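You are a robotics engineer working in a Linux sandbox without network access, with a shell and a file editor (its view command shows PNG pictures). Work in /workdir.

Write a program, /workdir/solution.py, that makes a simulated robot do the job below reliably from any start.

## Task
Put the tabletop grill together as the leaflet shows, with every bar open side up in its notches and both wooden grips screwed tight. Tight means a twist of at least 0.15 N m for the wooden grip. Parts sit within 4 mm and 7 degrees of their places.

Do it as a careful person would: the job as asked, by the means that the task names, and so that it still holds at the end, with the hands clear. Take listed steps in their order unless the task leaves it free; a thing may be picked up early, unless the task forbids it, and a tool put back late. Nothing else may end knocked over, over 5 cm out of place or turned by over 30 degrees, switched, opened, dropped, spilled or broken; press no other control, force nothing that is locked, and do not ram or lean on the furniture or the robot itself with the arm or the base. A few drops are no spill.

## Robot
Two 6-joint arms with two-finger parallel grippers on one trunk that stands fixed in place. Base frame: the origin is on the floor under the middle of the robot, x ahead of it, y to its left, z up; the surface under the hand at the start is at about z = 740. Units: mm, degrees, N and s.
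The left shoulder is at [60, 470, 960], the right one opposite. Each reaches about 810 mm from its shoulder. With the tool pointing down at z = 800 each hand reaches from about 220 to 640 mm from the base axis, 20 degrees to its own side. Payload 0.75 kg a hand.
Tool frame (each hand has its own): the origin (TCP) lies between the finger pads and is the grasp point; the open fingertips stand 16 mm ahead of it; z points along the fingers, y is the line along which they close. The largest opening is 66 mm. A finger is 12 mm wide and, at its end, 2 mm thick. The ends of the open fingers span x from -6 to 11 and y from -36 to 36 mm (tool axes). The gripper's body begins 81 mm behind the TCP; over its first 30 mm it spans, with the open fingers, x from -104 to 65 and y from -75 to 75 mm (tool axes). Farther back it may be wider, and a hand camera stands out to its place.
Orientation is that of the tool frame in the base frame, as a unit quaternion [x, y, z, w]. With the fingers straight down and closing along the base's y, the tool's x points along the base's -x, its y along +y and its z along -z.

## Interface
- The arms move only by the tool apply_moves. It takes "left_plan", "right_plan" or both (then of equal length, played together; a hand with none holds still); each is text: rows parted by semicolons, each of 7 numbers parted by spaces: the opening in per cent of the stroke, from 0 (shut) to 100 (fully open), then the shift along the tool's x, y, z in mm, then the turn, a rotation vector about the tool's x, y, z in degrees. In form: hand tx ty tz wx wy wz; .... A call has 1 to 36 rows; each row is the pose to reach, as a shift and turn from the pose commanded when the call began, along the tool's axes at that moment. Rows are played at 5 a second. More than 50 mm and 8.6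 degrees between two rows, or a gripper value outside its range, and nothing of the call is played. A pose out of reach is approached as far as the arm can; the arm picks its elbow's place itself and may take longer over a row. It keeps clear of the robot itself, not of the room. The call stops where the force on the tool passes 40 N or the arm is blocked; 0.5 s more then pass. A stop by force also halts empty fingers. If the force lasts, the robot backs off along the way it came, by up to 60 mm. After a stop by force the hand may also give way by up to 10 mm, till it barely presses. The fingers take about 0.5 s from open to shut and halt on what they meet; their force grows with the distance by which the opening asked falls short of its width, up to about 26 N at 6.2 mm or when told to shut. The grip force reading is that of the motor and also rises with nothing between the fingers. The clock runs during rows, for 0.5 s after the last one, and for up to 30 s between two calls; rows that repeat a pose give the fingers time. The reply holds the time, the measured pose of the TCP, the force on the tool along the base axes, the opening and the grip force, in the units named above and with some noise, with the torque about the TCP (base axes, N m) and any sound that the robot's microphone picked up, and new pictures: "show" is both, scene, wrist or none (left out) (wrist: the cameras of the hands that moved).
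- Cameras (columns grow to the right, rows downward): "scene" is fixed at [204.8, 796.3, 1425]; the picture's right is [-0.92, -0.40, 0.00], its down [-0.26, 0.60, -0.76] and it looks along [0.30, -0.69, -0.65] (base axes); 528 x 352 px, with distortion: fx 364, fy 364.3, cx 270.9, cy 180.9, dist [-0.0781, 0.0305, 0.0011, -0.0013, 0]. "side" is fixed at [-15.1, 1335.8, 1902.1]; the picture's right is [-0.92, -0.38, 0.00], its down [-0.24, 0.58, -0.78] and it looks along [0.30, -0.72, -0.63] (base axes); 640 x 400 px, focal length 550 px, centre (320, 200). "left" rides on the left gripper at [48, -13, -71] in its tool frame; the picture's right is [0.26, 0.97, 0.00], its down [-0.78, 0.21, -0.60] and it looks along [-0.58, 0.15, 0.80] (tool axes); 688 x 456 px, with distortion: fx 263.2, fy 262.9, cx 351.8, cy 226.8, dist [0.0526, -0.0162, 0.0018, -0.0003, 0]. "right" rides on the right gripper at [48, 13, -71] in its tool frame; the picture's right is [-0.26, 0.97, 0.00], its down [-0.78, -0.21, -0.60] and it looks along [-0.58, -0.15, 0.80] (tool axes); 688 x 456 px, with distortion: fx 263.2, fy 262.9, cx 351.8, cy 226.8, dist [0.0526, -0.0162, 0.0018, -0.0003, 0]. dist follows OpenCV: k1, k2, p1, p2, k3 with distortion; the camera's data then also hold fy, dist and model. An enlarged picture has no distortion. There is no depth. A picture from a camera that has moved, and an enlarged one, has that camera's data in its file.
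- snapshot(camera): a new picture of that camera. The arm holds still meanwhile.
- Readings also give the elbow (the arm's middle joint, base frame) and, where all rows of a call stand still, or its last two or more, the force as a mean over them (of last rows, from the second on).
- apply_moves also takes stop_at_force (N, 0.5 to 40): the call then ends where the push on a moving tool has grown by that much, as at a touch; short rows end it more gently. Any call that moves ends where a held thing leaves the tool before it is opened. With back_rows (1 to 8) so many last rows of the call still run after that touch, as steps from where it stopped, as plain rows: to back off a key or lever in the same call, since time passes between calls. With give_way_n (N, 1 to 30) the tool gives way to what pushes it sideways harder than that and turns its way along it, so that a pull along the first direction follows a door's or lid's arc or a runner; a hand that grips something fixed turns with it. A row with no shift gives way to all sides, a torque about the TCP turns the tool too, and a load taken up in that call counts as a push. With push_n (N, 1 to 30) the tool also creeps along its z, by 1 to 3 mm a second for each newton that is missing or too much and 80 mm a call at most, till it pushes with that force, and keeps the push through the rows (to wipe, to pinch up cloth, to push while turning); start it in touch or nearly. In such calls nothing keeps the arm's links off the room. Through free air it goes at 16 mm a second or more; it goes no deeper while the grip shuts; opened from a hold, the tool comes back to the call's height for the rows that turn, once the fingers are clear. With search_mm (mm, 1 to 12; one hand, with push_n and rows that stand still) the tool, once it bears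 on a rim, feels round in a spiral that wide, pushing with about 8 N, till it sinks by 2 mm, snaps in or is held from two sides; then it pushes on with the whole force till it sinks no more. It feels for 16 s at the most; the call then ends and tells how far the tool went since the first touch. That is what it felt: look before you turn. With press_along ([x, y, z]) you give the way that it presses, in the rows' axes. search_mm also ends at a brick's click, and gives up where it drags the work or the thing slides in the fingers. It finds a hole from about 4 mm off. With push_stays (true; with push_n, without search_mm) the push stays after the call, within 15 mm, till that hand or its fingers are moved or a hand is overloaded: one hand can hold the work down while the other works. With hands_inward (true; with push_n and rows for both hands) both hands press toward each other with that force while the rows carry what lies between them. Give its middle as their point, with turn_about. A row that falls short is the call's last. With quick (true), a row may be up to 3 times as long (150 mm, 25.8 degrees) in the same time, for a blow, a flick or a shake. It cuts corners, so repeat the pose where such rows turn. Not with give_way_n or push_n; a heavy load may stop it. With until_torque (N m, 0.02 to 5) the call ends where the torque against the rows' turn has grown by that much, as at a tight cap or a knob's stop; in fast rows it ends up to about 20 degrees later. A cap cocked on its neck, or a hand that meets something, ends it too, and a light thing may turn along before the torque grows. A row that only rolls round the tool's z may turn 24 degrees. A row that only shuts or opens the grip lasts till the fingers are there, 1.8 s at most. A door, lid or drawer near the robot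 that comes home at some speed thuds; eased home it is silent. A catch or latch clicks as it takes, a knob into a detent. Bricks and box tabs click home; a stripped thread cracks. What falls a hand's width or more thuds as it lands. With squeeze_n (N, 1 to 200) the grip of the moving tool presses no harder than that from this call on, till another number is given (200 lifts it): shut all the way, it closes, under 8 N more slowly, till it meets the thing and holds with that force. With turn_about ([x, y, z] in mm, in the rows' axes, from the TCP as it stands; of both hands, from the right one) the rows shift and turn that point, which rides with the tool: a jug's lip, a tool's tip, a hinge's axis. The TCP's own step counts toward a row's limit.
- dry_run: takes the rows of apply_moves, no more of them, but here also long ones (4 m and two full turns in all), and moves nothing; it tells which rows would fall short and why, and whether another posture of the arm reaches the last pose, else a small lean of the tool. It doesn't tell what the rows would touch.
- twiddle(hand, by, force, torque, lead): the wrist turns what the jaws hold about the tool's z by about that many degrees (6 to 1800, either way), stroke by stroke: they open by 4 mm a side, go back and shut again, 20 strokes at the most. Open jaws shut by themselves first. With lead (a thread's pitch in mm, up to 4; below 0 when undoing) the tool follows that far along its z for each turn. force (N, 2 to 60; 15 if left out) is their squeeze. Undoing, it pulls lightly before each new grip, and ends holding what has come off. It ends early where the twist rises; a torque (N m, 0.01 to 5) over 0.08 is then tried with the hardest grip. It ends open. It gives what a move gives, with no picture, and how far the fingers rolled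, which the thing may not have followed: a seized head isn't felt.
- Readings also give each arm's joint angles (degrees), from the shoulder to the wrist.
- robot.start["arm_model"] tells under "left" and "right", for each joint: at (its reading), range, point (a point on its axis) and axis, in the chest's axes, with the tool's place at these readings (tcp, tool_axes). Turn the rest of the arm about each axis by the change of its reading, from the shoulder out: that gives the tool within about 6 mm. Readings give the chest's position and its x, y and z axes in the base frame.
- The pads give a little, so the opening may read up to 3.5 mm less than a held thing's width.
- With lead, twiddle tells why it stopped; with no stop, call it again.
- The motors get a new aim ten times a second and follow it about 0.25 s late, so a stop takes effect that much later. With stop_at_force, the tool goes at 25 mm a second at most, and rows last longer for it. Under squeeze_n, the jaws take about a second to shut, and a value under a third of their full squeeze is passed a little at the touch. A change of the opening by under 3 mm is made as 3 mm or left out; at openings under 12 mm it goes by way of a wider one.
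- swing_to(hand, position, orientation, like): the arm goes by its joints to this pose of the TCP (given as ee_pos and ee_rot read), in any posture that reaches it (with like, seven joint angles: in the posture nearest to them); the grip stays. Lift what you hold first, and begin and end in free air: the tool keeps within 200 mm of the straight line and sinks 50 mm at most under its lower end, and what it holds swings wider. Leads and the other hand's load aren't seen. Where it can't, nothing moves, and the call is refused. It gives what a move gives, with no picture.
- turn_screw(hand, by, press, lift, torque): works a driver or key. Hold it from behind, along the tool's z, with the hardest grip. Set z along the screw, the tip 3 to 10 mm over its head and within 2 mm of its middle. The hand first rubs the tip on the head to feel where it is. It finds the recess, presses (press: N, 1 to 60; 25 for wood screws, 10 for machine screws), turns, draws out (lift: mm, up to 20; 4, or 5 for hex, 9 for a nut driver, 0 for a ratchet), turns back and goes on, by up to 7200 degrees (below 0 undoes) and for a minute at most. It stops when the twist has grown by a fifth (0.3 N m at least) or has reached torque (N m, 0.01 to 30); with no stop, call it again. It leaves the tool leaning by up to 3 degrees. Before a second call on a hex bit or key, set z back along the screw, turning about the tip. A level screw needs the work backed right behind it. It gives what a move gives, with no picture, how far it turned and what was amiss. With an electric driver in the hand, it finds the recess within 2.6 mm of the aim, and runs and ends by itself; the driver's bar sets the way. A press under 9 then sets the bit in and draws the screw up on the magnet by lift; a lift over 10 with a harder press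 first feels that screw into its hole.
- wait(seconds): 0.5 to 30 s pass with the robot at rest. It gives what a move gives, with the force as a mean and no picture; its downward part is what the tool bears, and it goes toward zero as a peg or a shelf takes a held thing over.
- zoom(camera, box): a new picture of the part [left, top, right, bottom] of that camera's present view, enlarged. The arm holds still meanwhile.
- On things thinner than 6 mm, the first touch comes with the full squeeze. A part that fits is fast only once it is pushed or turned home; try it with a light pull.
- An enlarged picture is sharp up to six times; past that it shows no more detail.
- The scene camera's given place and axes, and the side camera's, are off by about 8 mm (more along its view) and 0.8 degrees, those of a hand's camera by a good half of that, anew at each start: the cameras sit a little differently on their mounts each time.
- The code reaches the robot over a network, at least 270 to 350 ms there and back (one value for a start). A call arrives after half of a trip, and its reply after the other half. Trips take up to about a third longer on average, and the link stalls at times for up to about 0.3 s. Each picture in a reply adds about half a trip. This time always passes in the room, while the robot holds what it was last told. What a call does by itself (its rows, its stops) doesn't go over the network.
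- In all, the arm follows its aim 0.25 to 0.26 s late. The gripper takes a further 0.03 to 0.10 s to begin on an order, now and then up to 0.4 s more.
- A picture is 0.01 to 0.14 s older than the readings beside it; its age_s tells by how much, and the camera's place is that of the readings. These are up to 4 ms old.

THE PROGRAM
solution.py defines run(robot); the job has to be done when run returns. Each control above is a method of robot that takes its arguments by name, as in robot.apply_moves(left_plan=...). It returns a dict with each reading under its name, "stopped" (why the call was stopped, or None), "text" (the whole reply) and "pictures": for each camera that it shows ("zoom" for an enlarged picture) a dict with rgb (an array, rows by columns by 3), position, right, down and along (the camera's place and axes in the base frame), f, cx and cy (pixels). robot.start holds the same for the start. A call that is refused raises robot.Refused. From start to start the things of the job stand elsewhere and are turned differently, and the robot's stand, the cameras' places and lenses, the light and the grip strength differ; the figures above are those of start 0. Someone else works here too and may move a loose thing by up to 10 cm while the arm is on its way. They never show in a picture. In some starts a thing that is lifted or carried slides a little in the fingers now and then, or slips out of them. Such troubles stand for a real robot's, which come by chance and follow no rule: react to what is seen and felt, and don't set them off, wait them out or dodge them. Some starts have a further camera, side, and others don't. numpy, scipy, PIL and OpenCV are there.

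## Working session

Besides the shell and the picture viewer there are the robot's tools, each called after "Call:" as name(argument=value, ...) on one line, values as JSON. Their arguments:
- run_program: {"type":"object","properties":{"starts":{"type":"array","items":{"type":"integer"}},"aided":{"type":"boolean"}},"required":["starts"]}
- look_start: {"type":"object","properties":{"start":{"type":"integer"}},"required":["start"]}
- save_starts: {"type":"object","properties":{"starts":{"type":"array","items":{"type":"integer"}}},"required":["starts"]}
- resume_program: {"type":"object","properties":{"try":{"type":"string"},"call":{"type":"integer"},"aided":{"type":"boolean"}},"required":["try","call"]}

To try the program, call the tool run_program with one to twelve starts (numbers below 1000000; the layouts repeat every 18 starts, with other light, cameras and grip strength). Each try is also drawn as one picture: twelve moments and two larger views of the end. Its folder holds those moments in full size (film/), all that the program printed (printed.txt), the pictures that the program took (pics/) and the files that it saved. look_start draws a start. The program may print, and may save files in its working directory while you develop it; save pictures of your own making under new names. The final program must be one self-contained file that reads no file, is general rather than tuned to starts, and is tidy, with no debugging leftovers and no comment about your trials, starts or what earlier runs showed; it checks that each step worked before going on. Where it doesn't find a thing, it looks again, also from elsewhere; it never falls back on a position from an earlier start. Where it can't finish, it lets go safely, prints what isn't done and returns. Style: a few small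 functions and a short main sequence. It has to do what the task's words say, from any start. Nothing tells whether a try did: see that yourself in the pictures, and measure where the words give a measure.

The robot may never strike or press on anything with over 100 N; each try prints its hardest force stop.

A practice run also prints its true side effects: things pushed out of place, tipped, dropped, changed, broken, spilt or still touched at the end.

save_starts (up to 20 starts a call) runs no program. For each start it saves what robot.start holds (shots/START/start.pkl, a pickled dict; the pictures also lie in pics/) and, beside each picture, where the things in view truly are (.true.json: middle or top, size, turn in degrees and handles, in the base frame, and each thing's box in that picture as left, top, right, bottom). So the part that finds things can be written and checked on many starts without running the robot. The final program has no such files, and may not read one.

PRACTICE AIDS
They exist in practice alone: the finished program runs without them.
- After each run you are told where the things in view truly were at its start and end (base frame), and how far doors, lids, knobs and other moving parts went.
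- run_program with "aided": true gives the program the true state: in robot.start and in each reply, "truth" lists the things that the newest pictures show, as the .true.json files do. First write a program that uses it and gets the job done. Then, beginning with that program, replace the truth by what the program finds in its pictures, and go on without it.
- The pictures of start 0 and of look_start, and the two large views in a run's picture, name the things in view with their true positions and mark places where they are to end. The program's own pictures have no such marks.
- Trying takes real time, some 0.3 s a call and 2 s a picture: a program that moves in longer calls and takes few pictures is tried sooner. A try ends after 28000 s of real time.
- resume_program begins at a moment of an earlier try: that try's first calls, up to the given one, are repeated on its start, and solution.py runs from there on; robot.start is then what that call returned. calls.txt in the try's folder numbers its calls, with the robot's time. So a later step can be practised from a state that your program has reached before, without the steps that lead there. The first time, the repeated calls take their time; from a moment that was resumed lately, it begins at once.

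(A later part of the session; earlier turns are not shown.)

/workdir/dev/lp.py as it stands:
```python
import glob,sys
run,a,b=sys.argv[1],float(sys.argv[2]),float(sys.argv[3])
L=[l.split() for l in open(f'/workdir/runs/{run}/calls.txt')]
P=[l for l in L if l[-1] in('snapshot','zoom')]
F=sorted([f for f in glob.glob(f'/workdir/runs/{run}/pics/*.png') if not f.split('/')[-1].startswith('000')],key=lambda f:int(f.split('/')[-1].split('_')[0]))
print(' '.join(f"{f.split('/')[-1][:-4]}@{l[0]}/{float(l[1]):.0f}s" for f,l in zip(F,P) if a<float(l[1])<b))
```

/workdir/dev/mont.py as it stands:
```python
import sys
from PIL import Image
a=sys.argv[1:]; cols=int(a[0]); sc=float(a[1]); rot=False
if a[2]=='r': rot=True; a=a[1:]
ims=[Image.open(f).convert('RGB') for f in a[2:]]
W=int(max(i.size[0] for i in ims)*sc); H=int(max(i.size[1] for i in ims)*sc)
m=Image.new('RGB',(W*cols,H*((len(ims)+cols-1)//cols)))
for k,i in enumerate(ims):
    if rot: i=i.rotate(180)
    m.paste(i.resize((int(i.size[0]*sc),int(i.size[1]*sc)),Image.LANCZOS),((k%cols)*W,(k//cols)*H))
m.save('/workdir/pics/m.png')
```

View /workdir/pics/m.png

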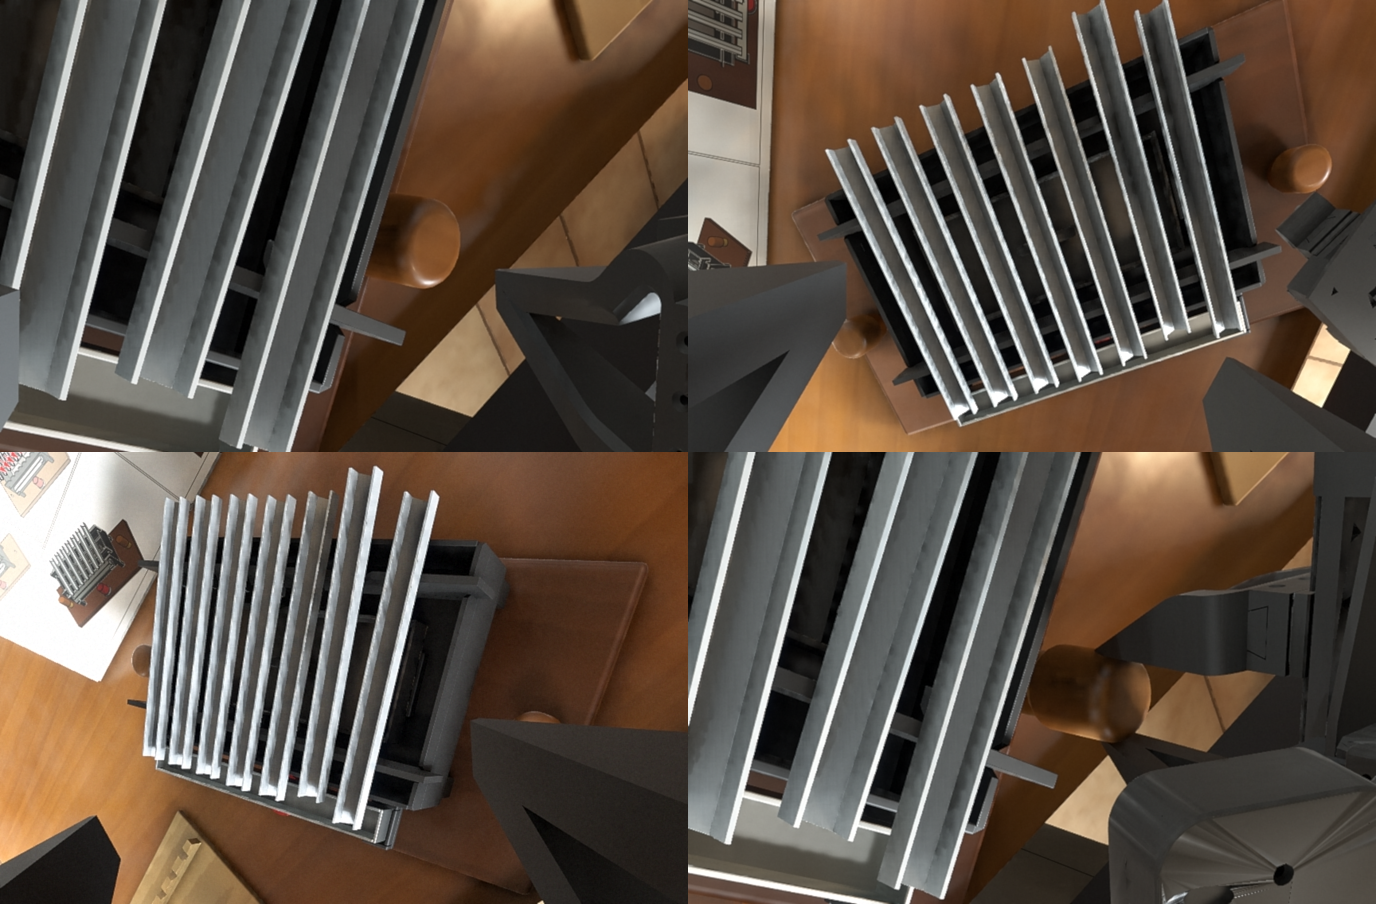

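```bash
cd /workdir && cat src/j_skills.py && cat dev/hooks.py && cat dev/rp.py
```

```text
# ---------------------------------------------------------------- picking and placing

FINGERTIPS = block((-25, 25), (-15, 15), [16])
SPIRAL = np.concatenate([circle(0, 0, 0, radius, count)[1:, :2] for radius, count in ((0, 1), (1.5, 6), (3, 9))])


def slide(world, view, thing):
    """How far a long part has slid along its length. Its edges match all the same, but much better further along."""
    if not thing.kind.grasps or thing.kind.spins is ALL_ROUND:
        return 0
    xs, pose, screens = np.arange(-100, 101, 10), world.relative(view, thing)[0], world.screens(view, thing)
    fits = [align(view.picture, thing.shape, pose @ shift(x), variance((0.5, 0.5, 1, 2, 2, 1)), screens) for x in xs]
    evidence = np.array([fit.count * (fit.quality - 0.4) if fit else 0 for fit in fits])
    return xs[evidence.argmax()] if evidence.max() > 1.25 * max(10, *evidence[abs(xs) <= 10]) else 0


def recheck(world, thing, view):
    """Makes sure of a thing in a view, or else in an enlarged one. Where it has moved much, it is found again and the plan is void."""
    before = thing.pose
    if thing not in observe(world, view):
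        view = take_picture(world, view.arm, outline(thing)[1])
        if thing not in observe(world, view):
            refit(world, thing, [view])
            if not is_at(thing, before, 6):
                raise Trouble(f"the {thing.kind.name} has moved")
    if slide(world, view, thing):
        thing.lose()
        raise Trouble(f"the {thing.kind.name} has slid along")


def grasp_depth(thing, tool):
    """How far the fingertips reach down past the thing's top."""
    own = carry(inv(tool) @ thing.pose, thing.shape.skin)
    return 16 - own[norm(own[:, :2], axis=1) < 25, 2].min()


def close_on(world, thing, arm, grasp):
    """Looks at a thing from just above, goes down round it and shuts the fingers; returns the tool's goal."""
    def aim():
        tools, costs = best_tools(arm, thing.kind, *as_grasped(thing.kind, thing.pose[None], grasp), obstacles(world, thing))
        if costs[0] == np.inf:
            raise Trouble("no room for the grasp")
        return tools[0]

    arm.opening = OPEN
    world.loosen(thing, (0.3, 0.3, 1, 1.5, 1.5, 0.3) if thing.kind.grasps else SLACK)
    for again in range(4):
        travel(world, arm, arm.joints(aim() @ HOVER))
        if again:
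            observe(world, take_picture(world, arm))
        else:
            recheck(world, thing, take_picture(world, arm))
        tool = aim()
        gap = step_of(inv(arm.tool()) @ tool @ HOVER)
        if norm(gap[:3]) < 8 and norm(gap[3:]) < 15:
            break
    else:
        raise Trouble(f"the hand does not get over the {thing.kind.name}")
    arm.opening, depth = as_grasped(thing.kind, thing.pose[None], grasp)[1].opening, grasp_depth(thing, tool) + 4
    follow(world, arm, line(arm, arm.tool(), tool @ shift(z=-depth), 12))
    settle(world, arm, tool @ shift(z=-depth), FINGERTIPS, 1.2)
    for left in (0.6 * depth, 0.25 * depth, -grasp.sink):
        nudge(world, arm, tool @ shift(z=-left), FINGERTIPS, 0.3)
        if (inv(arm.tool()) @ tool)[2, 3] > max(0, left) + 6.5:
            back_off(world, arm, thing, arm.opening, f"the fingers have met something over the {thing.kind.name}")
    settle(world, arm, tool @ shift(z=grasp.sink), FINGERTIPS, 1.2)
    shut(world, arm, thing, grasp)
    return tool


def holds(arm, grasp):
    """Whether the opening suits the grasp; the pads give a little."""
    return max(grasp.width - 4, 0.3) < arm.width < grasp.width + 2.5


def back_off(world, arm, thing, opening, reason):
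    """Gives up a grasp. The thing may have moved."""
    let_go(world, arm, opening)
    if thing.kind.grasps:
        thing.lose()
    else:
        world.loosen(thing, LEVEL)
    raise Trouble(reason)


def shut(world, arm, thing, grasp):
    """Fingers that shut on nothing may be inside a channel, so they come out before they open."""
    arm.squeeze = 15 if thing.kind is GREASE_CUP else FULL_SQUEEZE
    set_opening(world, arm, 0)
    width = arm.width
    if width < 0.3:
        follow(world, arm, line(arm, arm.tool(), arm.tool() @ shift(z=-14), 6))
    if not holds(arm, grasp):
        opening = max(grasp.opening, min(OPEN, width + 8))
        back_off(world, arm, thing, opening, f"the fingers shut to {width} mm on the {thing.kind.name}")


def pick(world, thing, arm, grasp):
    tool = close_on(world, thing, arm, grasp)
    centred = frame(step_of(inv(arm.tool()) @ tool) * (0, 1, 0, 1, 0, 1)) @ inv(grasp.tool)
    thing.holder, thing.grasp, thing.source, arm.held = arm, grasp, arm.tool() @ centred, thing
    world.put(thing, centred, (0.7, 1, 0.7, 1, 0.4, 1))


def set_down(world, arm):
    """From here on a held part counts as standing where it is."""
    thing, arm.held = arm.held, None
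    if thing:
        pose, thing.holder = thing.where(), None
        world.put(thing, pose, (2, 2, 1.5, 2, 2, 2))


def let_go(world, arm, opening):
    """Opens the fingers and draws them back."""
    set_down(world, arm)
    set_opening(world, arm, opening)
    start, arm.squeeze = arm.tool(), FULL_SQUEEZE
    follow(world, arm, line(arm, start, start @ shift(z=-30), 6))
    arm.opening = OPEN
    follow(world, arm, line(arm, arm.tool(), start @ HOVER, 15))


def outline(thing):
    """Points on a part and round it."""
    points = carry(thing.where(), thing.shape.skin[::1 + len(thing.shape.skin) // 40])
    return points, np.concatenate([points + d for d in block((-30, 30), (-30, 30), [-15])])


def shows_rims(world, view, bar):
    """Whether both rims of a bar show bright against its hollow, as they do from above while it is open side up."""
    picture, pose, xs = view.picture, world.relative(view, bar)[0], np.arange(-80, 81, 4)
    xs = xs[unhidden(picture, carry(pose, block(xs, [0], BAR.high[2:])), world.screens(view, bar))]
    if len(xs) < 5:
        return True
    ys = np.add.outer((-1.5, 0, 1.5), np.outer((-1, 1), (8, 7.35, 6.7, 4.5, 3)))
    points = carry(pose, block(xs, ys.ravel(), BAR.high[2:])).reshape(len(xs), -1, 3)
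    light = picture.at(picture.log, picture.project(points)).mean(-1).reshape(-1, *ys.shape)
    return np.median(light[..., :3].max(-1) - light[..., 3:].max(-1), 0).min(1).max() > 0.15


def watch(world, thing, board):
    """Measures how a part sits in the fingers, and the board under it, by the hand's own camera and by the other's.
    Returns the own camera's view."""
    arm, other = thing.holder, world.other(thing.holder)
    world.loosen(thing, (0.3, 4, 0.3, 3, 0.1, 3))
    views = [take_picture(world, arm)]
    matched = observe(world, views[0])
    if thing not in matched and not holds(arm, thing.grasp):
        thing.lose()
        raise Trouble(f"the {thing.kind.name} has slipped out")
    unlike = [unit(thing.where()[:3, 0] * sign) for sign in (1, -1)] if thing.kind.spins is BOTH_WAYS else []
    for _ in range(3):
        points, around = outline(thing)
        q = viewpoint(world, other, points, (220, 480), (25, 60), unlike, thing)
        if q is None:
            break
        travel(world, other, q)
        views.append(take_picture(world, other, around))
        seen = observe(world, views[-1])
        matched += seen
        if thing in seen:
            if x := slide(world, views[-1], thing):
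                world.put(thing, thing.pose @ shift(x), (0.7, 4, 0.7, 6, 0.4, 3))
                observe(world, views[-1], [thing])
            break
        unlike.append(sight(views[-1], points.mean(0)))
        world.loosen(thing, (1, 10, 1, 6, 0.2, 6))
        if all([observe(world, view, [thing]) for view in (views[0], views[-1])]):
            break
    if board not in matched and board.bears(thing.where()):
        for view in look_over(world, other, (*board.pose[:2, 3], 170), [], enlarge=False):
            recheck(world, board, view)
    return views[0]


def insert(world, thing, place, slack):
    """Lowers a held part until it bears; while it is over slack too high, feels round for the way in. Returns its height."""
    arm, tool, offsets, excess = thing.holder, place @ inv(thing.pose), list(SPIRAL), 0
    span = max(25, 0.7 * thing.shape.high[0])
    marks = carry(thing.pose, block((-span, span), (-25, 25), [0]))

    def height():
        return (thing.where() - place)[2, 3]

    settle(world, arm, shift(z=height()) @ tool, marks, 0.8)
    for _ in range(40):
        before, down = height(), min(4.5, 7.5 - excess) * (excess < 6)
        if before < slack - 10 or not down and (before < slack or len(offsets) == 1):
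            break
        offsets = offsets[not down:]
        nudge(world, arm, shift(*offsets[0], before - down) @ tool, marks, 0.2 if down else 0.55)
        excess = max(0, excess + down - abs(before - height()))
    return height()


def lower(world, thing, step, slack):
    """Carries a held part to the step's place, checks on it there and lets it down. Returns how high it stays."""
    arm, target = thing.holder, step.board.pose @ step.place
    lift = shift(z=8 - obstacles(world).room(carry(target, thing.shape.skin), 5))
    travel(world, arm, arm.joints(lift @ target @ inv(thing.pose)))
    view = watch(world, thing, step.board)
    if step.final and thing.kind is GRILL_BAR and not shows_rims(world, view, thing):
        lay_aside(world, thing)
        raise Trouble("the bar is not open side up")
    return insert(world, thing, step.board.pose @ step.place, slack)


def lay_aside(world, thing):
    """Lays a held part on a free and level place, where it comes to rest by itself and can be found anew."""
    arm, grasp, relief = thing.holder, thing.grasp._replace(tool=inv(thing.pose)), obstacles(world, thing)
    places = np.concatenate([sort(world, thing.kind, ONE_WAY[0], relief) for sort in (level_places, bridges)])
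    tools, costs = best_tools(arm, thing.kind, places, grasp, relief)
    if costs.min() == np.inf:
        raise Trouble(f"no room to lay the {thing.kind.name} aside")
    best = (costs + 4 * world.box.bears(places)).argmin()
    lower(world, thing, step_to(world, 0, arm, grasp, tools[best] @ thing.pose), 6)
    let_go(world, arm, grasp.opening + 6)
    thing.lose()


def leave(world, thing, step):
    """Lets go of a part and sees where it has come to rest."""
    let_go(world, step.arm, step.grasp.opening)
    if step.place[2, 2] < -0.3:
        return thing.lose()
    other, views = world.other(step.arm), [take_picture(world, step.arm)]
    if is_home(other):
        views += look_over(world, other, (*thing.pose[:2, 3], thing.shape.radius + 25), views)
    else:
        views.append(take_picture(world, other, outline(thing)[1]))
    relocate(world, thing, [(step.board.pose @ step.place, SEATED), (thing.pose, ANYHOW)], views)


def roll(world, arm, angle, rate, **options):
    """Turns the last joint alone; clockwise seen from above is positive."""
    end = np.r_[arm.aim[:5], angle * arm.side]
    return command(world, arm, np.linspace(arm.aim, end, int(abs(end - arm.aim)[5] / rate) + 2)[1:], **options)


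def resists(world, arm):
    """Whether what the fingers hold stays so tight under further turning that they slip on it."""
    torques = []
    for _ in range(4):
        roll(world, arm, arm.aim[5] * arm.side + 4, 5)
        torques.append(arm.torque[2])
    return np.mean(torques[1:]) > 0.18


def screw_tight(world, thing, step):
    """Turns a grip that stands on its stud, stroke by stroke. True once it is tight."""
    arm, upright = step.arm, step.board.pose @ step.place @ shift(z=54) @ turn("y", 180)

    def centre(within):
        settle(world, arm, upright @ turn("z", heading(inv(upright) @ arm.tool())), FINGERTIPS, within)

    set_down(world, arm)
    for _ in range(10):
        tight = roll(world, arm, 148, 7.2, until_torque=0.12) and holds(arm, step.grasp) and resists(world, arm)
        if not holds(arm, step.grasp):
            raise Trouble("the fingers have slid off the wooden grip")
        if tight:
            return True
        set_opening(world, arm, 34)
        centre(2.5)
        if reason := roll(world, arm, -160, 22):
            raise Trouble(reason)
        centre(1.8)
        shut(world, arm, thing, step.grasp)
    return False




# ======== development hooks
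import pickle, time, traceback, os
np.set_printoptions(precision=2, suppress=True, linewidth=200)
LOG = open("log.txt", "w"); MOVES = []; DRAGS = []; STATE = {"n": 0, "t": 0, "pic": 0, "world": None, "cpu": time.process_time()}
def log(*a):
    print(f"[{STATE['n']:4d} {STATE['t']:5.0f}]", *a, file=LOG, flush=True)
def nm(t): return t.kind.name.split()[-1] + str(STATE["world"].things.index(t))
def rel(t):
    w = STATE["world"]
    if t.pose is None: return "lost"
    P = t.where(); c = carry(P, t.shape.middle[None])[0]
    s = f"c={c.round(1)} yaw={heading(P):.1f} tilt={np.degrees(np.arccos(min(1, P[2, 2]))):.1f}"
    if len(t.kind.seats) and w.box.pose is not None:
        st = step_of(inv(w.box.pose @ t.kind.seats[:, None] @ t.kind.spins).reshape(-1, 4, 4) @ P); k = (norm(st[:, 3:], axis=1) + norm(st[:, :3], axis=1) * .1).argmin()
        if norm(st[k, 3:]) < 60: s += f" seat{k // len(t.kind.spins)} {st[k]}"
    return s
LIMIT = [3000, 16]
class Abort(Exception): pass
class Spy:
    def __init__(self, robot): self.robot = robot; self.start = robot.start; self.Refused = robot.Refused
    def __getattr__(self, name):
        f = getattr(self.robot, name)
        def call(**k):
            if STATE["t"] > LIMIT[0] or STATE.get("troubles", 0) > LIMIT[1]: log("ABORT"); raise Abort()
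            r = f(**k); STATE["n"] += 1; STATE["t"] = r.get("time", STATE["t"]); STATE["last"] = r
            if r.get("stopped"): log("STOPPED", name, r["stopped"])
            extra = [l for l in r["text"].splitlines() if l.strip() and not l.startswith(("time", "left_", "right_", "chest", "left joints", "right joints"))]
            if extra and name not in ("snapshot", "zoom"): log("  text", name, extra)
            if "truth" in r and r["truth"]: STATE["truth"] = r["truth"]
            return r
        return call
def wrap(name, before=None, after=None):
    f = globals()[name]
    def g(*a, **k):
        c = before(*a, **k) if before else None
        r = f(*a, **k)
        if after: after(r, c, *a, **k)
        return r
    globals()[name] = g
def draw(world, view, tag):
    pic = view.picture; im = np.ascontiguousarray((255 * (pic.rgb / 255.) ** (1 / 1.4)).astype(np.uint8))
    for t in world.known():
        M = world.relative(view, t)[0]
        for u in pic.project(carry(M, t.shape.points[visible(pic, t.shape, M, world.screens(view, t))])):
            cv2.circle(im, tuple(int(v) for v in np.round(u * 16)), 10, (0, 255, 255) if t.kind.grasps else (0, 255, 0), -1, cv2.LINE_AA, 4)
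    cv2.putText(im, f"{view_id(view)} {view.arm.name} {tag}", (4, im.shape[0] - 8), 0, .6, (255, 255, 0), 2)
    cv2.imwrite(f"v{view_id(view):04d}.jpg", im[..., ::-1], [cv2.IMWRITE_JPEG_QUALITY, 88])
def view_id(view): return view.picture.__dict__.setdefault("n", STATE["n"])
wrap("take_picture", after=lambda r, c, *a, **k: view_id(r))
_fit = World.fit; FITS = {}
def fit_(self, view, thing, spread):
    f = _fit(self, view, thing, spread)
    if f: FITS[thing] = (f, step_of(inv(self.relative(view, thing)[0] @ shift(*thing.shape.middle)) @ f.pose @ shift(*thing.shape.middle)))
    return f
World.fit = fit_
def observed(r, c, world, view, *a):
    log("  see", view_id(view), view.arm.name, f"f{view.picture.focal[0]:.0f}", " ".join(f"{nm(t)}{'' if t in r else '!'}:{f.count}/{f.quality:.2f}/{norm(g[3:]):.1f}" for t, (f, g) in FITS.items() if f.count > 25))
    for t in world.known():
        if t.holder: log("    held", nm(t), step_of(t.pose @ t.grasp.tool), rel(t), "sd", np.sqrt(world.doubt[t.slot, t.slot].diagonal()))
    draw(world, view, "")
wrap("observe", lambda *a: FITS.clear(), observed)
wrap("hunt", after=lambda r, c, w, t, trials, views, **k: (len(trials) and log("  hunt", nm(t), len(trials), rel(t)), r and t.kind.grasps and draw(w, views[-1], "hunt")))
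def nudged(r, c, w, arm, tool, marks, *a):
    e = carry(arm.tool(), marks) - carry(tool, marks); d = arm.tool()[:3, 3] - c
    log("    nudge", arm.name, "moved", d, "err", e.mean(0), f"max {norm(e[:, :2], axis=1).max():.1f} elbow {arm.q[2]:.0f} F", STATE["last"][arm.name + "_ft_force"])
wrap("nudge", lambda w, arm, *a: arm.tool()[:3, 3], nudged)
wrap("insert", lambda w, t, *a: log("insert", nm(t), rel(t)), lambda r, c, w, t, place, *a: log("inserted", round(r, 1), nm(t), step_of(inv(place) @ t.where())))
def followed(r, c, w, arm, path, **k):
    MOVES.append((arm.name, c[0], np.array(path), arm.sense.copy(), arm.aim.copy(), arm.q.copy(), bool(arm.held), k.get("onward", False)))
    if k.get("onward"): return
    e = step_of(inv(arm.tool(path[-1])) @ arm.tool()); log("    move", arm.name, len(path), "err", arm.tool(path[-1])[:3, :3] @ e[3:], f"{norm(e[:3]):.2f}", "dq", arm.q - path[-1], "F", STATE["last"][arm.name + "_ft_force"], "w", arm.width)
wrap("follow", lambda w, arm, path, **k: (arm.q.copy(), arm.sense.copy(), arm.aim.copy()), followed)
wrap("route", after=lambda r, c, w, t, goal, *a: log("route", nm(t), f"{r.cost:.1f}", r.arm.name, step_of(turn("y", 180) @ r.grasp.tool @ shift(4, 0, 16)).round(0), "goal" if r.final else f"relay {(r.board.pose @ r.place)[:3, 3].round()} {r.place[2, 2]:.1f}"))
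wrap("pick", lambda w, t, *a: log("pick", nm(t), rel(t)), lambda r, c, w, t, arm, *a: log("picked w", arm.width, step_of(t.pose @ t.grasp.tool)))
wrap("lower", lambda w, t, *a: log("lower", nm(t)))
wrap("leave", after=lambda r, c, w, t, *a: log("PUT", nm(t), rel(t)))
wrap("relocate", after=lambda r, c, w, t, *a: log("relocated", nm(t), rel(t)))
wrap("find", lambda w, ts: [log("FIND", nm(t), t.last) for t in ts if t.pose is None])
wrap("drag", lambda w, spot, target: (log("DRAG", spot[:2, 3], w.box.pose[:2, 3], heading(w.box.pose).round(1), "to", target[:2, 3], heading(target).round(1)), w.box.pose)[1],
     lambda r, c, w, spot, target: (DRAGS.append((spot, c, target, w.box.pose)), log("DRAGGED", w.box.pose[:2, 3], heading(w.box.pose).round(1), "short", shortfall(w, w.box.pose))))
def rolled(r, c, w, arm, angle, *a, **k):
    seat = min(w.box.pose @ WOODEN_GRIP.seats, key=lambda s: norm((s - arm.tool())[:3, 3])); T = inv(seat) @ arm.tool()
    log("  roll", arm.name, f"{c:.0f}->{arm.q[5] * arm.side:.0f} tcp", T[:3, 3], "w", arm.width, "T", arm.torque[2], "F", STATE["last"][arm.name + "_ft_force"])
wrap("roll", lambda w, arm, *a, **k: arm.q[5] * arm.side, rolled)
wrap("screw_tight", after=lambda r, c, w, t, *a: log("SCREWED", r))
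wrap("verify", lambda w, t, g, *a: log("VERIFY", nm(t), g[:3, 3], g[2, 2].round(2)), lambda r, c, w, t, *a: log("verified", r, rel(t)))
wrap("reexamine", lambda w, t, *a: log("REEXAMINE", nm(t), t.misses, rel(t)))
wrap("plan_shove", lambda w, t: log("SHOVE", nm(t), rel(t)), lambda r, c, w, t: log("shove", r[0].name, (r[1] @ shift(4, 0, 16))[:3, 3], r[1][:3, 2], r[2]))
wrap("shows_rims", after=lambda r, c, w, v, t: log("rims", nm(t), r))
wrap("slide", after=lambda r, c, w, v, t: r and log("SLID", nm(t), r))
wrap("lay_aside", lambda w, t: log("LAY_ASIDE", nm(t)))
wrap("inspect", lambda w: log("INSPECT"))
wrap("put_back", lambda w, t: log("PUT_BACK", nm(t)))
wrap("let_go", lambda w, arm, *a: arm.held and log("let_go", rel(arm.held)))
wrap("survey", lambda w: STATE.update(world=w), lambda r, c, w: ([log("FOUND", nm(t), rel(t)) for t in w.things], [log(a.name, a.errors) for a in w.arms], log("edge", w.table[:, 0].min())))
_trouble = Trouble.__init__
def trouble_(self, *a): _trouble(self, *a); log("TROUBLE", *a); STATE["troubles"] = STATE.get("troubles", 0) + 1
Trouble.__init__ = trouble_
_run = run
def run(robot):
    try: _run(Spy(robot))
    except Abort: print("aborted by the development hooks")
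    except Exception: log(traceback.format_exc()); raise
    finally:
        pickle.dump(MOVES, open("moves.pkl", "wb")); pickle.dump(DRAGS, open("drags.pkl", "wb")); w = STATE["world"]
        for t in w.things: log("END", nm(t), rel(t))
        for a in w.arms: log(a.name, "trim", a.trim)
        log("cpu", time.process_time() - STATE["cpu"])
# offline replay of the pictures of a run, with poses from its log
import re
def parse(run):
    d=f'/workdir/runs/{run}/'; s=int(run.split('start')[1])
    calls=[int(l.split()[0]) for l in open(d+'calls.txt') if l.split()[-1] in('snapshot','zoom')]
    files=[f for f in sorted(glob.glob(d+'pics/*.json'),key=lambda f:int(f.split('/')[-1].split('_')[0])) if not f.split('/')[-1].startswith('000') and 'true' not in f]
    assert len(calls)==len(files),(len(calls),len(files))
    L=open(d+'log.txt').read().splitlines()
    who={int(m[1]):m[2] for l in L for m in [re.search(r'see (\d+) (\w+)',l)] if m}
    start=pickle.load(open(f'/workdir/shots/{s}/start.pkl','rb'))
    arms=[Arm(n,start) for n in('left','right')]
    kinds=[BOX,PARTS_BOARD,BAR_RACK]+[k for k in LEAFLET_ORDER for _ in k.seats]
    w=World(None,arms,[Thing(k) for k in kinds]); w.board.kind=PARTS_BOARD._replace(shape=BOARD,tint=ANY_COLOUR); w.rack.kind=BAR_RACK._replace(shape=RACK,tint=ANY_COLOUR)
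    def view(n):
        f=files[calls.index(n)]; data=json.load(open(f)); data['rgb']=cv2.imread(f[:-4]+'png')[...,::-1].copy()
        a=arms[(who.get(n) or f.split('_')[-1][:-5])=='right']
        v=View(Picture(data,a.cast),a,inverse(a.side,shift(*-a.bias)@a.given_tool(data)),66); v.picture.n=n; return v
    def state(n):
        for a in arms:
            a.q=HOME.copy(); a.errors=np.array(next(m[1] for l in L for m in [re.search(r'\] '+a.name+r' \[(.*)\]',l)] if m).split(),float)
            w.doubt[a.slot,a.slot]=a.first_doubt()*0.03
        for t in w.things: t.pose=None
        for l in L:
            m=re.match(r'\[\s*(\d+)\s+\d+\] (FOUND|relocated|PUT|pick) [a-z]+(\d+) c=\[(.*?)\] yaw=(\S+) tilt=(\S+)',l)
            if m and (int(m[1])<n or m[2]=='FOUND'):
                t=w.things[int(m[3])]
                if float(m[6])<10 and m[2]!='pick':
                    w.put(t,shift(*map(float,m[4].split()))@turn('z',float(m[5]))@shift(*-t.shape.middle),(.02,.02,.5,2,2,.05) if not t.kind.grasps else SEATED)
                else: t.pose=None
        w.table=np.concatenate([carry(b.pose,b.shape.corners)[:,:2] for b in w.things[:3] if b.pose is not None]); w.barriers=leaflet_room(w.box); w.table=np.concatenate([w.table,w.table*(0,1)+(float(next(l for l in L if '] edge ' in l).split()[-1]),0)])
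        return w
    return calls,view,state
```

```bash
cd /workdir && cat src/b_shapes.py && cat src/e_parts.py && python3 dev/lp.py 047_start241 1250 1560
```

```text
# ---------------------------------------------------------------- shapes

def block(xs, ys, zs):
    return np.column_stack(grid(xs, ys, zs)).astype(float)


def prism(outline, ends, axis):
    return np.concatenate([np.insert(np.array(outline, float), axis, end, 1) for end in ends])


def circle(x, y, z, radius, count=24):
    a = np.linspace(0, 2 * np.pi, count + 1)
    return np.column_stack([x + radius * np.cos(a), y + radius * np.sin(a), np.full(count + 1, z)])


def lathe(x, y, profile, count=24):
    return np.concatenate([circle(x, y, z, radius, count)[1:] for radius, z in profile])


def mirrored(solids, axis):
    return solids + [s * np.where(np.arange(3) == axis, -1, 1) for s in solids]


def skin(solids, spacing):
    """Points spread over the edges and faces of convex solids."""
    points = []
    for solid in solids:
        for triangle in solid[ConvexHull(solid).simplices]:
            n = int(norm(triangle - np.roll(triangle, 1, 0), axis=1).max() / spacing * 1.5) + 1
            points.append(np.array([(i, j, n - i - j) for i in range(n + 1) for j in range(n + 1 - i)]) @ triangle / n)
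    corners = np.concatenate(solids)
    points = np.concatenate(points)
    return np.concatenate([corners, points[np.unique(np.round(points / spacing), axis=0, return_index=True)[1]]])


def facets(corners):
    """The planes of a convex solid, and its edges as rows of two ends and two normals."""
    hull = ConvexHull(corners)
    normals, edges = hull.equations[:, :3], []
    for i, k in np.ndindex(hull.neighbors.shape):
        j = hull.neighbors[i, k]
        if i < j and normals[i] @ normals[j] < 0.9999:
            edges.append([*corners[np.delete(hull.simplices[i], k)], normals[i], normals[j]])
    return np.unique(hull.equations.round(5) + 0.0, axis=0), edges


class Shape:
    """A union of convex solids with sample points on its edges and drawn lines, those of rare directions first."""

    def __init__(self, solids, lines=(), spacing=4.0, outlined=None):
        self.solids, self.lines = solids, list(lines)
        planes, edges = zip(*map(facets, solids))
        self.planes, self.firsts = np.concatenate(planes), np.cumsum([0] + [len(p) for p in planes[:-1]])
        self.corners = np.concatenate(solids)
        self.low, self.high = self.corners.min(0), self.corners.max(0)
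        self.middle, self.radius = (self.low + self.high) / 2, norm(self.high - self.low) / 2
        drawn = [[a, b, np.zeros(3), np.zeros(3)] for line in lines for a, b in zip(line, line[1:])]
        edges = np.array(sum(edges[:outlined], drawn))
        counts = np.maximum(1, np.round(norm(edges[:, 1] - edges[:, 0], axis=1) / spacing)).astype(int)
        a, b, n1, n2 = np.repeat(edges, counts, 0).transpose(1, 0, 2)
        points = a + (b - a) * np.concatenate([(np.arange(n) + 0.5) / n for n in counts])[:, None]
        along, smooth = unit(b - a), (n1 * n2).sum(1) > 0.8
        buried = np.mean([self.distance(points + 0.3 * (np.cos(t) * n1 + np.sin(t) * np.cross(along, n1))) < 0
                          for t in (np.arange(16) + 0.5) * np.pi / 8], 0)
        keep = np.flatnonzero((buried < np.where(smooth, 0.55, 0.43)) | ~n1.any(1))
        common = (along[keep] @ (along[keep].T @ along[keep]) * along[keep]).sum(1)
        keep = keep[np.argsort(RANDOM.random(len(keep)) * common ** 0.7)]
        self.points, self.along, self.n1, self.n2, self.smooth = (v[keep] for v in (points, along, n1, n2, smooth))

    def skin(self):
        return skin(self.solids, 5)

    def heights(self, points):
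        return points @ self.planes[:, :3].T + self.planes[:, 3]

    def distance(self, points):
        """About how far points lie outside the shape; negative inside."""
        return np.maximum.reduceat(self.heights(points), self.firsts, -1).min(-1)

    def hides(self, points, eye, grow=-0.12):
        height = self.heights(points)
        rise = self.heights(eye) - height
        rise[abs(rise) < 1e-9] = 1e-9
        t = (grow - height) / rise
        enter = np.maximum.reduceat(np.where(rise < 0, t, 0), self.firsts, 1)
        leave = np.minimum.reduceat(np.where(rise > 0, t, 1), self.firsts, 1)
        return (np.maximum(enter, 0) < np.minimum(leave, 1)).any(1)

    def seen_from(self, eye):
        """Indices of the edge points that show; a rounded surface has an edge only on its outline."""
        ray = eye - self.points
        shown = np.flatnonzero(~self.smooth | ((ray * self.n1).sum(1) * (ray * self.n2).sum(1) < 0))
        return shown[~self.hides(self.points[shown], eye)]


def tray(x, y, floor, top, wall):
    return ([block((-x, x), (-y, y), floor)] + mirrored([block((-x, x), (y - wall, y), (floor[1], top))], 1)
            + mirrored([block((x - wall, x), (wall - y, y - wall), (floor[1], top))], 0))


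def firebox_shape():
    """Origin: on the table under the middle of the board, which stands on feet. The ring is toward -y."""
    end = tray(122, 72, (46, 50), 95, 3)[:3] + mirrored([block((-40, 40), (39, 42), (50, 57))], 1)
    half = [block((119, 122), (-69, 69), (50, 80)), block((86.5, 89.5), (-20, 20), (50, 57)),
            prism([(-47.4, 80), (47.4, 80), (47.4, 92), (44.4, 95), (-44.4, 95), (-47.4, 92)], (119, 122), 0),
            block((90, 109.3), (-102.8, -72), (75.3, 78.3)), block((90, 109.3), (-102.8, -100), (78.3, 85)),
            block((90, 109.3), (-75, -72), (78.3, 85)), block((106.5, 109.3), (-100, -75), (78.3, 85))]
    half += mirrored([prism([(52.6, 80), (69, 80), (69, 95), (55.6, 95), (52.6, 92)], (119, 122), 0),
                      block((105, 119), (55, 69), (17, 46))], 1)
    box = [s + (0, 17.5, 0) for s in end + mirrored(half, 0)]
    board = [block((-1, 1), (-1, 1), (0, 5)), block((-190, 190), (-102.5, 102.5), (5, 17)), lathe(0, -78.5, [(20.8, 17), (20.8, 26)])]
    studs = mirrored([lathe(168, 0, [(3, 17), (3, 29.5)], 12)], 0)
    return Shape(board + box + studs, [circle(0, -78.5, 26, 17.7)])


def bearer_shape():
    teeth = [prism([(x, 28), (x + 30, 28), (x + 21, 37), (x + 9, 37)], (-2, 2), 1) for x in range(-90, 90, 30)]
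    ends = mirrored([prism([(90, 28), (130, 28), (130, 37), (99, 37)], (-2, 2), 1)], 0)
    return Shape([block((-117.5, 117.5), (-2, 2), (0, 8.3)), block((-130, 130), (-2, 2), (8.3, 28))] + teeth + ends)


def bar_shape():
    flank, wall = [(0, 0), (8, 8), (6.7, 8.5), (0, 1.8)], [(8, 8), (8, 17.5), (6.7, 17.5), (6.7, 8.5)]
    lugs = mirrored([prism([(38.3, 1), (47, 1), (47, -1), (44, -4.3), (38.3, -4.3)], (-1.2, 1.2), 1)], 0)
    return Shape(mirrored([prism(flank, (-88, 88), 0), prism(wall, (-88, 88), 0)], 1) + lugs, spacing=3)


def board_shape():
    holders = [block((68, 92), (y + 2.9 * s, y + 8.6 * s), (8, 19.5)) for y in (56, 94) for s in (1, -1)]
    pegs = [lathe(125, y, [(2.3, 8), (2.3, 16)], 12) for y in (-35, -85)]
    return Shape([block((-160, 160), (-112.5, 112.5), (0, 8))] + mirrored(holders, 0) + pegs, outlined=1)


def rack_shape():
    teeth = [prism([(y, 14.5), (y + 30, 14.5), (y + 22.5, 22), (y + 7.5, 22)], (56, 64), 0) for y in range(-90, 90, 30)]
    teeth += mirrored([prism([(90, 14.5), (106, 14.5), (106, 22), (97.5, 22)], (56, 64), 0)], 1)
    rails = mirrored([block((56, 64), (-106, 106), (8, 14.5))] + teeth, 0)
    return Shape([block((-105, 105), (-112.5, 112.5), (0, 8))] + rails, outlined=1)


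def gripper_solids(width):
    sections = [(16, -1, 9, 0, 2), (-36, -21, 19, 5, 25), (-50, -27, 32, 7, 30), (-81, -27, 24, 7, 30)]
    finger = np.concatenate([block((x0, x1), (width / 2 + y0, width / 2 + y1), [z]) for z, x0, x1, y0, y1 in sections])
    return mirrored([finger], 1) + [
        block((-27, 24), (-75, 75), (-111, -81)), block((-32, 32), (-35, 35), (-215, -111)),
        prism([(-104, -95), (-62, -113), (-72, -136), (-114, -118)], (-23, 23), 1),
        prism([(40, -76), (60, -62), (72, -80), (52, -94)], (-27, 27), 1)]


def finger_shape():
    """The clear edges of the open fingers, which show how the hand camera sits on its mount."""
    ends = [((7.3, 33.2, 15.8), (0.7, 33, 15.7)), ((-1.5, 33.2, 13.6), (-25.7, 40.1, -47.7)),
            ((1, 35.5, -4.7), (-15.8, 40.2, -50.1)), ((3, 35.7, -5.7), (9.1, 39.3, -39.1)),
            ((9.2, 35.6, 14.3), (17.2, 54.8, -28.4))]
    return Shape(gripper_solids(66)[3:4], mirrored([np.linspace(a, b, 2) for a, b in ends], 1), 1.5)


FIREBOX, BEARER, BAR, BOARD, RACK = firebox_shape(), bearer_shape(), bar_shape(), board_shape(), rack_shape()
PAN = Shape(tray(85, 37.5, (0, 2), 19.5, 2) + [block((-18.5, 18.5), (-2.8, 2.8), (2, 37.5))], spacing=3)
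GUTTER = Shape(tray(105, 11, (0, 1.6), 16.5, 1.6), [circle(0, 0, 1.6, 3.7, 40)], 3)
CUP = Shape([lathe(0, 0, [(14.5, 0), (16.3, 0.8), (17, 2.5), (17, 34)])], [circle(0, 0, 34, 14.3)], 2)
GRIP = Shape([lathe(0, 0, [(11, 0), (11, 12)]),
              lathe(0, 0, [(11, 12), (13, 13.8), (13.8, 16.5), (13.8, 45), (13.1, 47.5), (11.3, 49.3), (8.8, 50)])], spacing=2)


# ---------------------------------------------------------------- the parts and their places

Kind = collections.namedtuple("Kind", "name shape tint core least stances spins grasps seats", defaults=[(), ()])
Grasp = collections.namedtuple("Grasp", "tool opening width cost sink", defaults=[0])

GREY, RED, AMBER = np.array([-6, 0, 6, 1.8]), np.array([3, -3, 0, -1.7]), np.array([2, 0, -2, -0.7])
ANY_COLOUR = np.array([0, 0, 0, 0.5])
ONE_WAY, BOTH_WAYS, ALL_ROUND = turn("z", [0]), turn("z", [0, 180]), turn("z", np.arange(0, 360, 15))
RACK_SEATS, HOLDER_SEATS, PEG_SEATS = shift(0, np.arange(-90, 91, 30), 14.5), shift(0, [56, 94], 8), shift(125, [-35, -85], 8)


def loaded(carrier, part, seats):
    return Shape(carrier.solids + [carry(seat, solid) for seat in seats for solid in part.solids], spacing=6)


def pinches(offsets, ys, z, opening, width, cost=0):
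    """Grasps across a long part with the fingertips down to height z; the hand may lean along the part."""
    return [Grasp(shift(x, y, z + abs(lean) / 14) @ turn("y", 180 + lean) @ shift(-4, 0, -16), opening, width,
                  cost + (lean / 25) ** 2 + 1.5 * (x / max(1, *offsets)) ** 2)
            for x in offsets for y in ys for lean in range(-40, 41, 8)]


def floor_pinches(shape, rolls):
    """Grasps from above across a long part that has rolled over. The fingertips sink until they touch what it lies on."""
    grasps = []
    for roll in rolls:
        points = carry(turn("x", roll), shape.skin)
        ys = points[abs(points[:, 0]) < 25, 1]
        floor, width = turn("x", -roll) @ shift(0, (ys.min() + ys.max()) / 2, points[:, 2].min()), np.ptp(ys)
        grasps += [grasp._replace(tool=floor @ grasp.tool, sink=2.5) for grasp in pinches((-15, 15), [0], 3, round(width) + 9, width, 4)]
    return grasps


def round_grasps(z, depth, leans, opening, width):
    """Grasps across a round part's axis at height z, with the fingertips depth beyond that point."""
    return [Grasp(shift(z=z) @ turn("y", 180 + lean) @ shift(-3 * (lean != 0), 0, depth - 16), opening, width, 0)
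            for lean in leans]


def along(half, y, z):
    return block(np.linspace(-half, half, 8 // len(y)), y, [z])


BOX = Kind("firebox", FIREBOX, GREY, along(100, (-30, 65), 60), 0.5, ONE_WAY, ONE_WAY)
PARTS_BOARD = Kind("parts board", loaded(BOARD, BEARER, HOLDER_SEATS), GREY, along(110, (56, 94), 26), 0.4, ONE_WAY, ONE_WAY)
BAR_RACK = Kind("bar rack", loaded(RACK, BAR, RACK_SEATS), GREY, along(70, (-60, 60), 24), 0.4, ONE_WAY, BOTH_WAYS)
COAL_PAN = Kind("coal pan", PAN, GREY, along(72, (-25, 25), 10), 0.52, ONE_WAY, BOTH_WAYS,
                pinches((-8, 0, 8), [0], 20, 22, 5.6), shift([0], 17.5, 50))
GREASE_CUP = Kind("grease cup", CUP, RED, block((-9, 9), (-9, 9), (8, 26)), 0.25, turn("y", [0, 90]), ALL_ROUND,
                  round_grasps(26, 6, (0, 12, -12, 24, -24, 36, -36), 46, 34)
                  + round_grasps(17, 6, (45, -45, 65, -65, 90, -90, 115, -115, 135, -135), 46, 34),
                  shift([0], -78.5, 19))
GREASE_GUTTER = Kind("grease gutter", GUTTER, GREY, along(95, [0], 8), 0.55, turn("x", [0, 90, 180]), BOTH_WAYS,
                     pinches((-40, -20, 0, 20, 40), (-10.2, 10.2), 6, 11, 1.6) + floor_pinches(GUTTER, (90, -90, 180)),
                     shift([0], -70, 78.3))
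NOTCHED_BEARER = Kind("bearer", BEARER, GREY, along(115, [0], 18), 0.42, turn("x", [0, 90]), BOTH_WAYS,
                      pinches((-30, -15, 0, 15, 30), [0], 14, 18, 4) + pinches((-30, -15, 15, 30), [0], 20, 14, 4, 2)
                      + floor_pinches(BEARER, (90, -90)), shift(0, [67.5, -32.5], 72))
GRILL_BAR = Kind("bar", BAR, GREY, along(80, [0], 9), 0.55, turn("x", [0, 61, 90, 180]), BOTH_WAYS,
                 pinches((-30, -15, 0, 15, 30), [0], 8.5, 24, 16) + pinches((-20, 0, 20), (-7.35, 7.35), 9.5, 11, 1.3, 8)
                 + floor_pinches(BAR, (61, -61, 90, -90, 180)), shift(np.arange(-90, 91, 30), 17.5, 100) @ turn("z", 90))
WOODEN_GRIP = Kind("wooden grip", GRIP, AMBER, block((-6, 6), (-6, 6), (6, 40)), 0.55, turn("y", [0, 90]), ALL_ROUND,
                   round_grasps(43, 6, [0], 38, 27.6) + round_grasps(36, 7, (25, -25, 40, -40, 50, -50, 65, -65, 90, -90), 38, 27.6)
                   + round_grasps(28, 7, (115, -115, 135, -135), 38, 27.6)
                   + [Grasp(shift(z=25) @ turn("z", a) @ turn("x", 90) @ shift(-3, 0, -9 - a / 4), 62, 50, 2) for a in (0, 5, 10)],
                   shift([-168, 168], 0, 19))
LEAFLET_ORDER = (COAL_PAN, GREASE_CUP, GREASE_GUTTER, NOTCHED_BEARER, GRILL_BAR, WOODEN_GRIP)


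685_left@636/1264s 688_zoom@639/1270s 702_left@653/1288s 704_zoom@655/1290s 707_left@658/1299s 718_left@668/1317s 721_zoom@671/1322s 736_left@686/1341s 738_zoom@688/1342s 741_left@691/1350s 753_left@703/1374s 756_zoom@706/1381s 760_zoom@709/1386s 765_zoom@714/1402s 778_left@727/1418s 780_zoom@729/1420s 783_left@732/1428s 793_left@742/1447s 799_zoom@747/1462s 802_zoom@750/1467s 807_zoom@755/1483s 819_left@767/1498s 821_zoom@769/1500s 824_zoom@772/1506s 827_zoom@775/1513s 831_left@779/1530s 841_left@788/1549s 844_zoom@791/1556s
```

```bash
cd /workdir/runs/047_start241/pics && python3 /workdir/dev/mont.py 3 0.8 741_left.png 753_left.png 756_zoom.png 760_zoom.png 765_zoom.png 778_left.png 780_zoom.png 783_left.png 793_left.png 799_zoom.png 821_zoom.png 824_zoom.png
```

```text
(no output)
```

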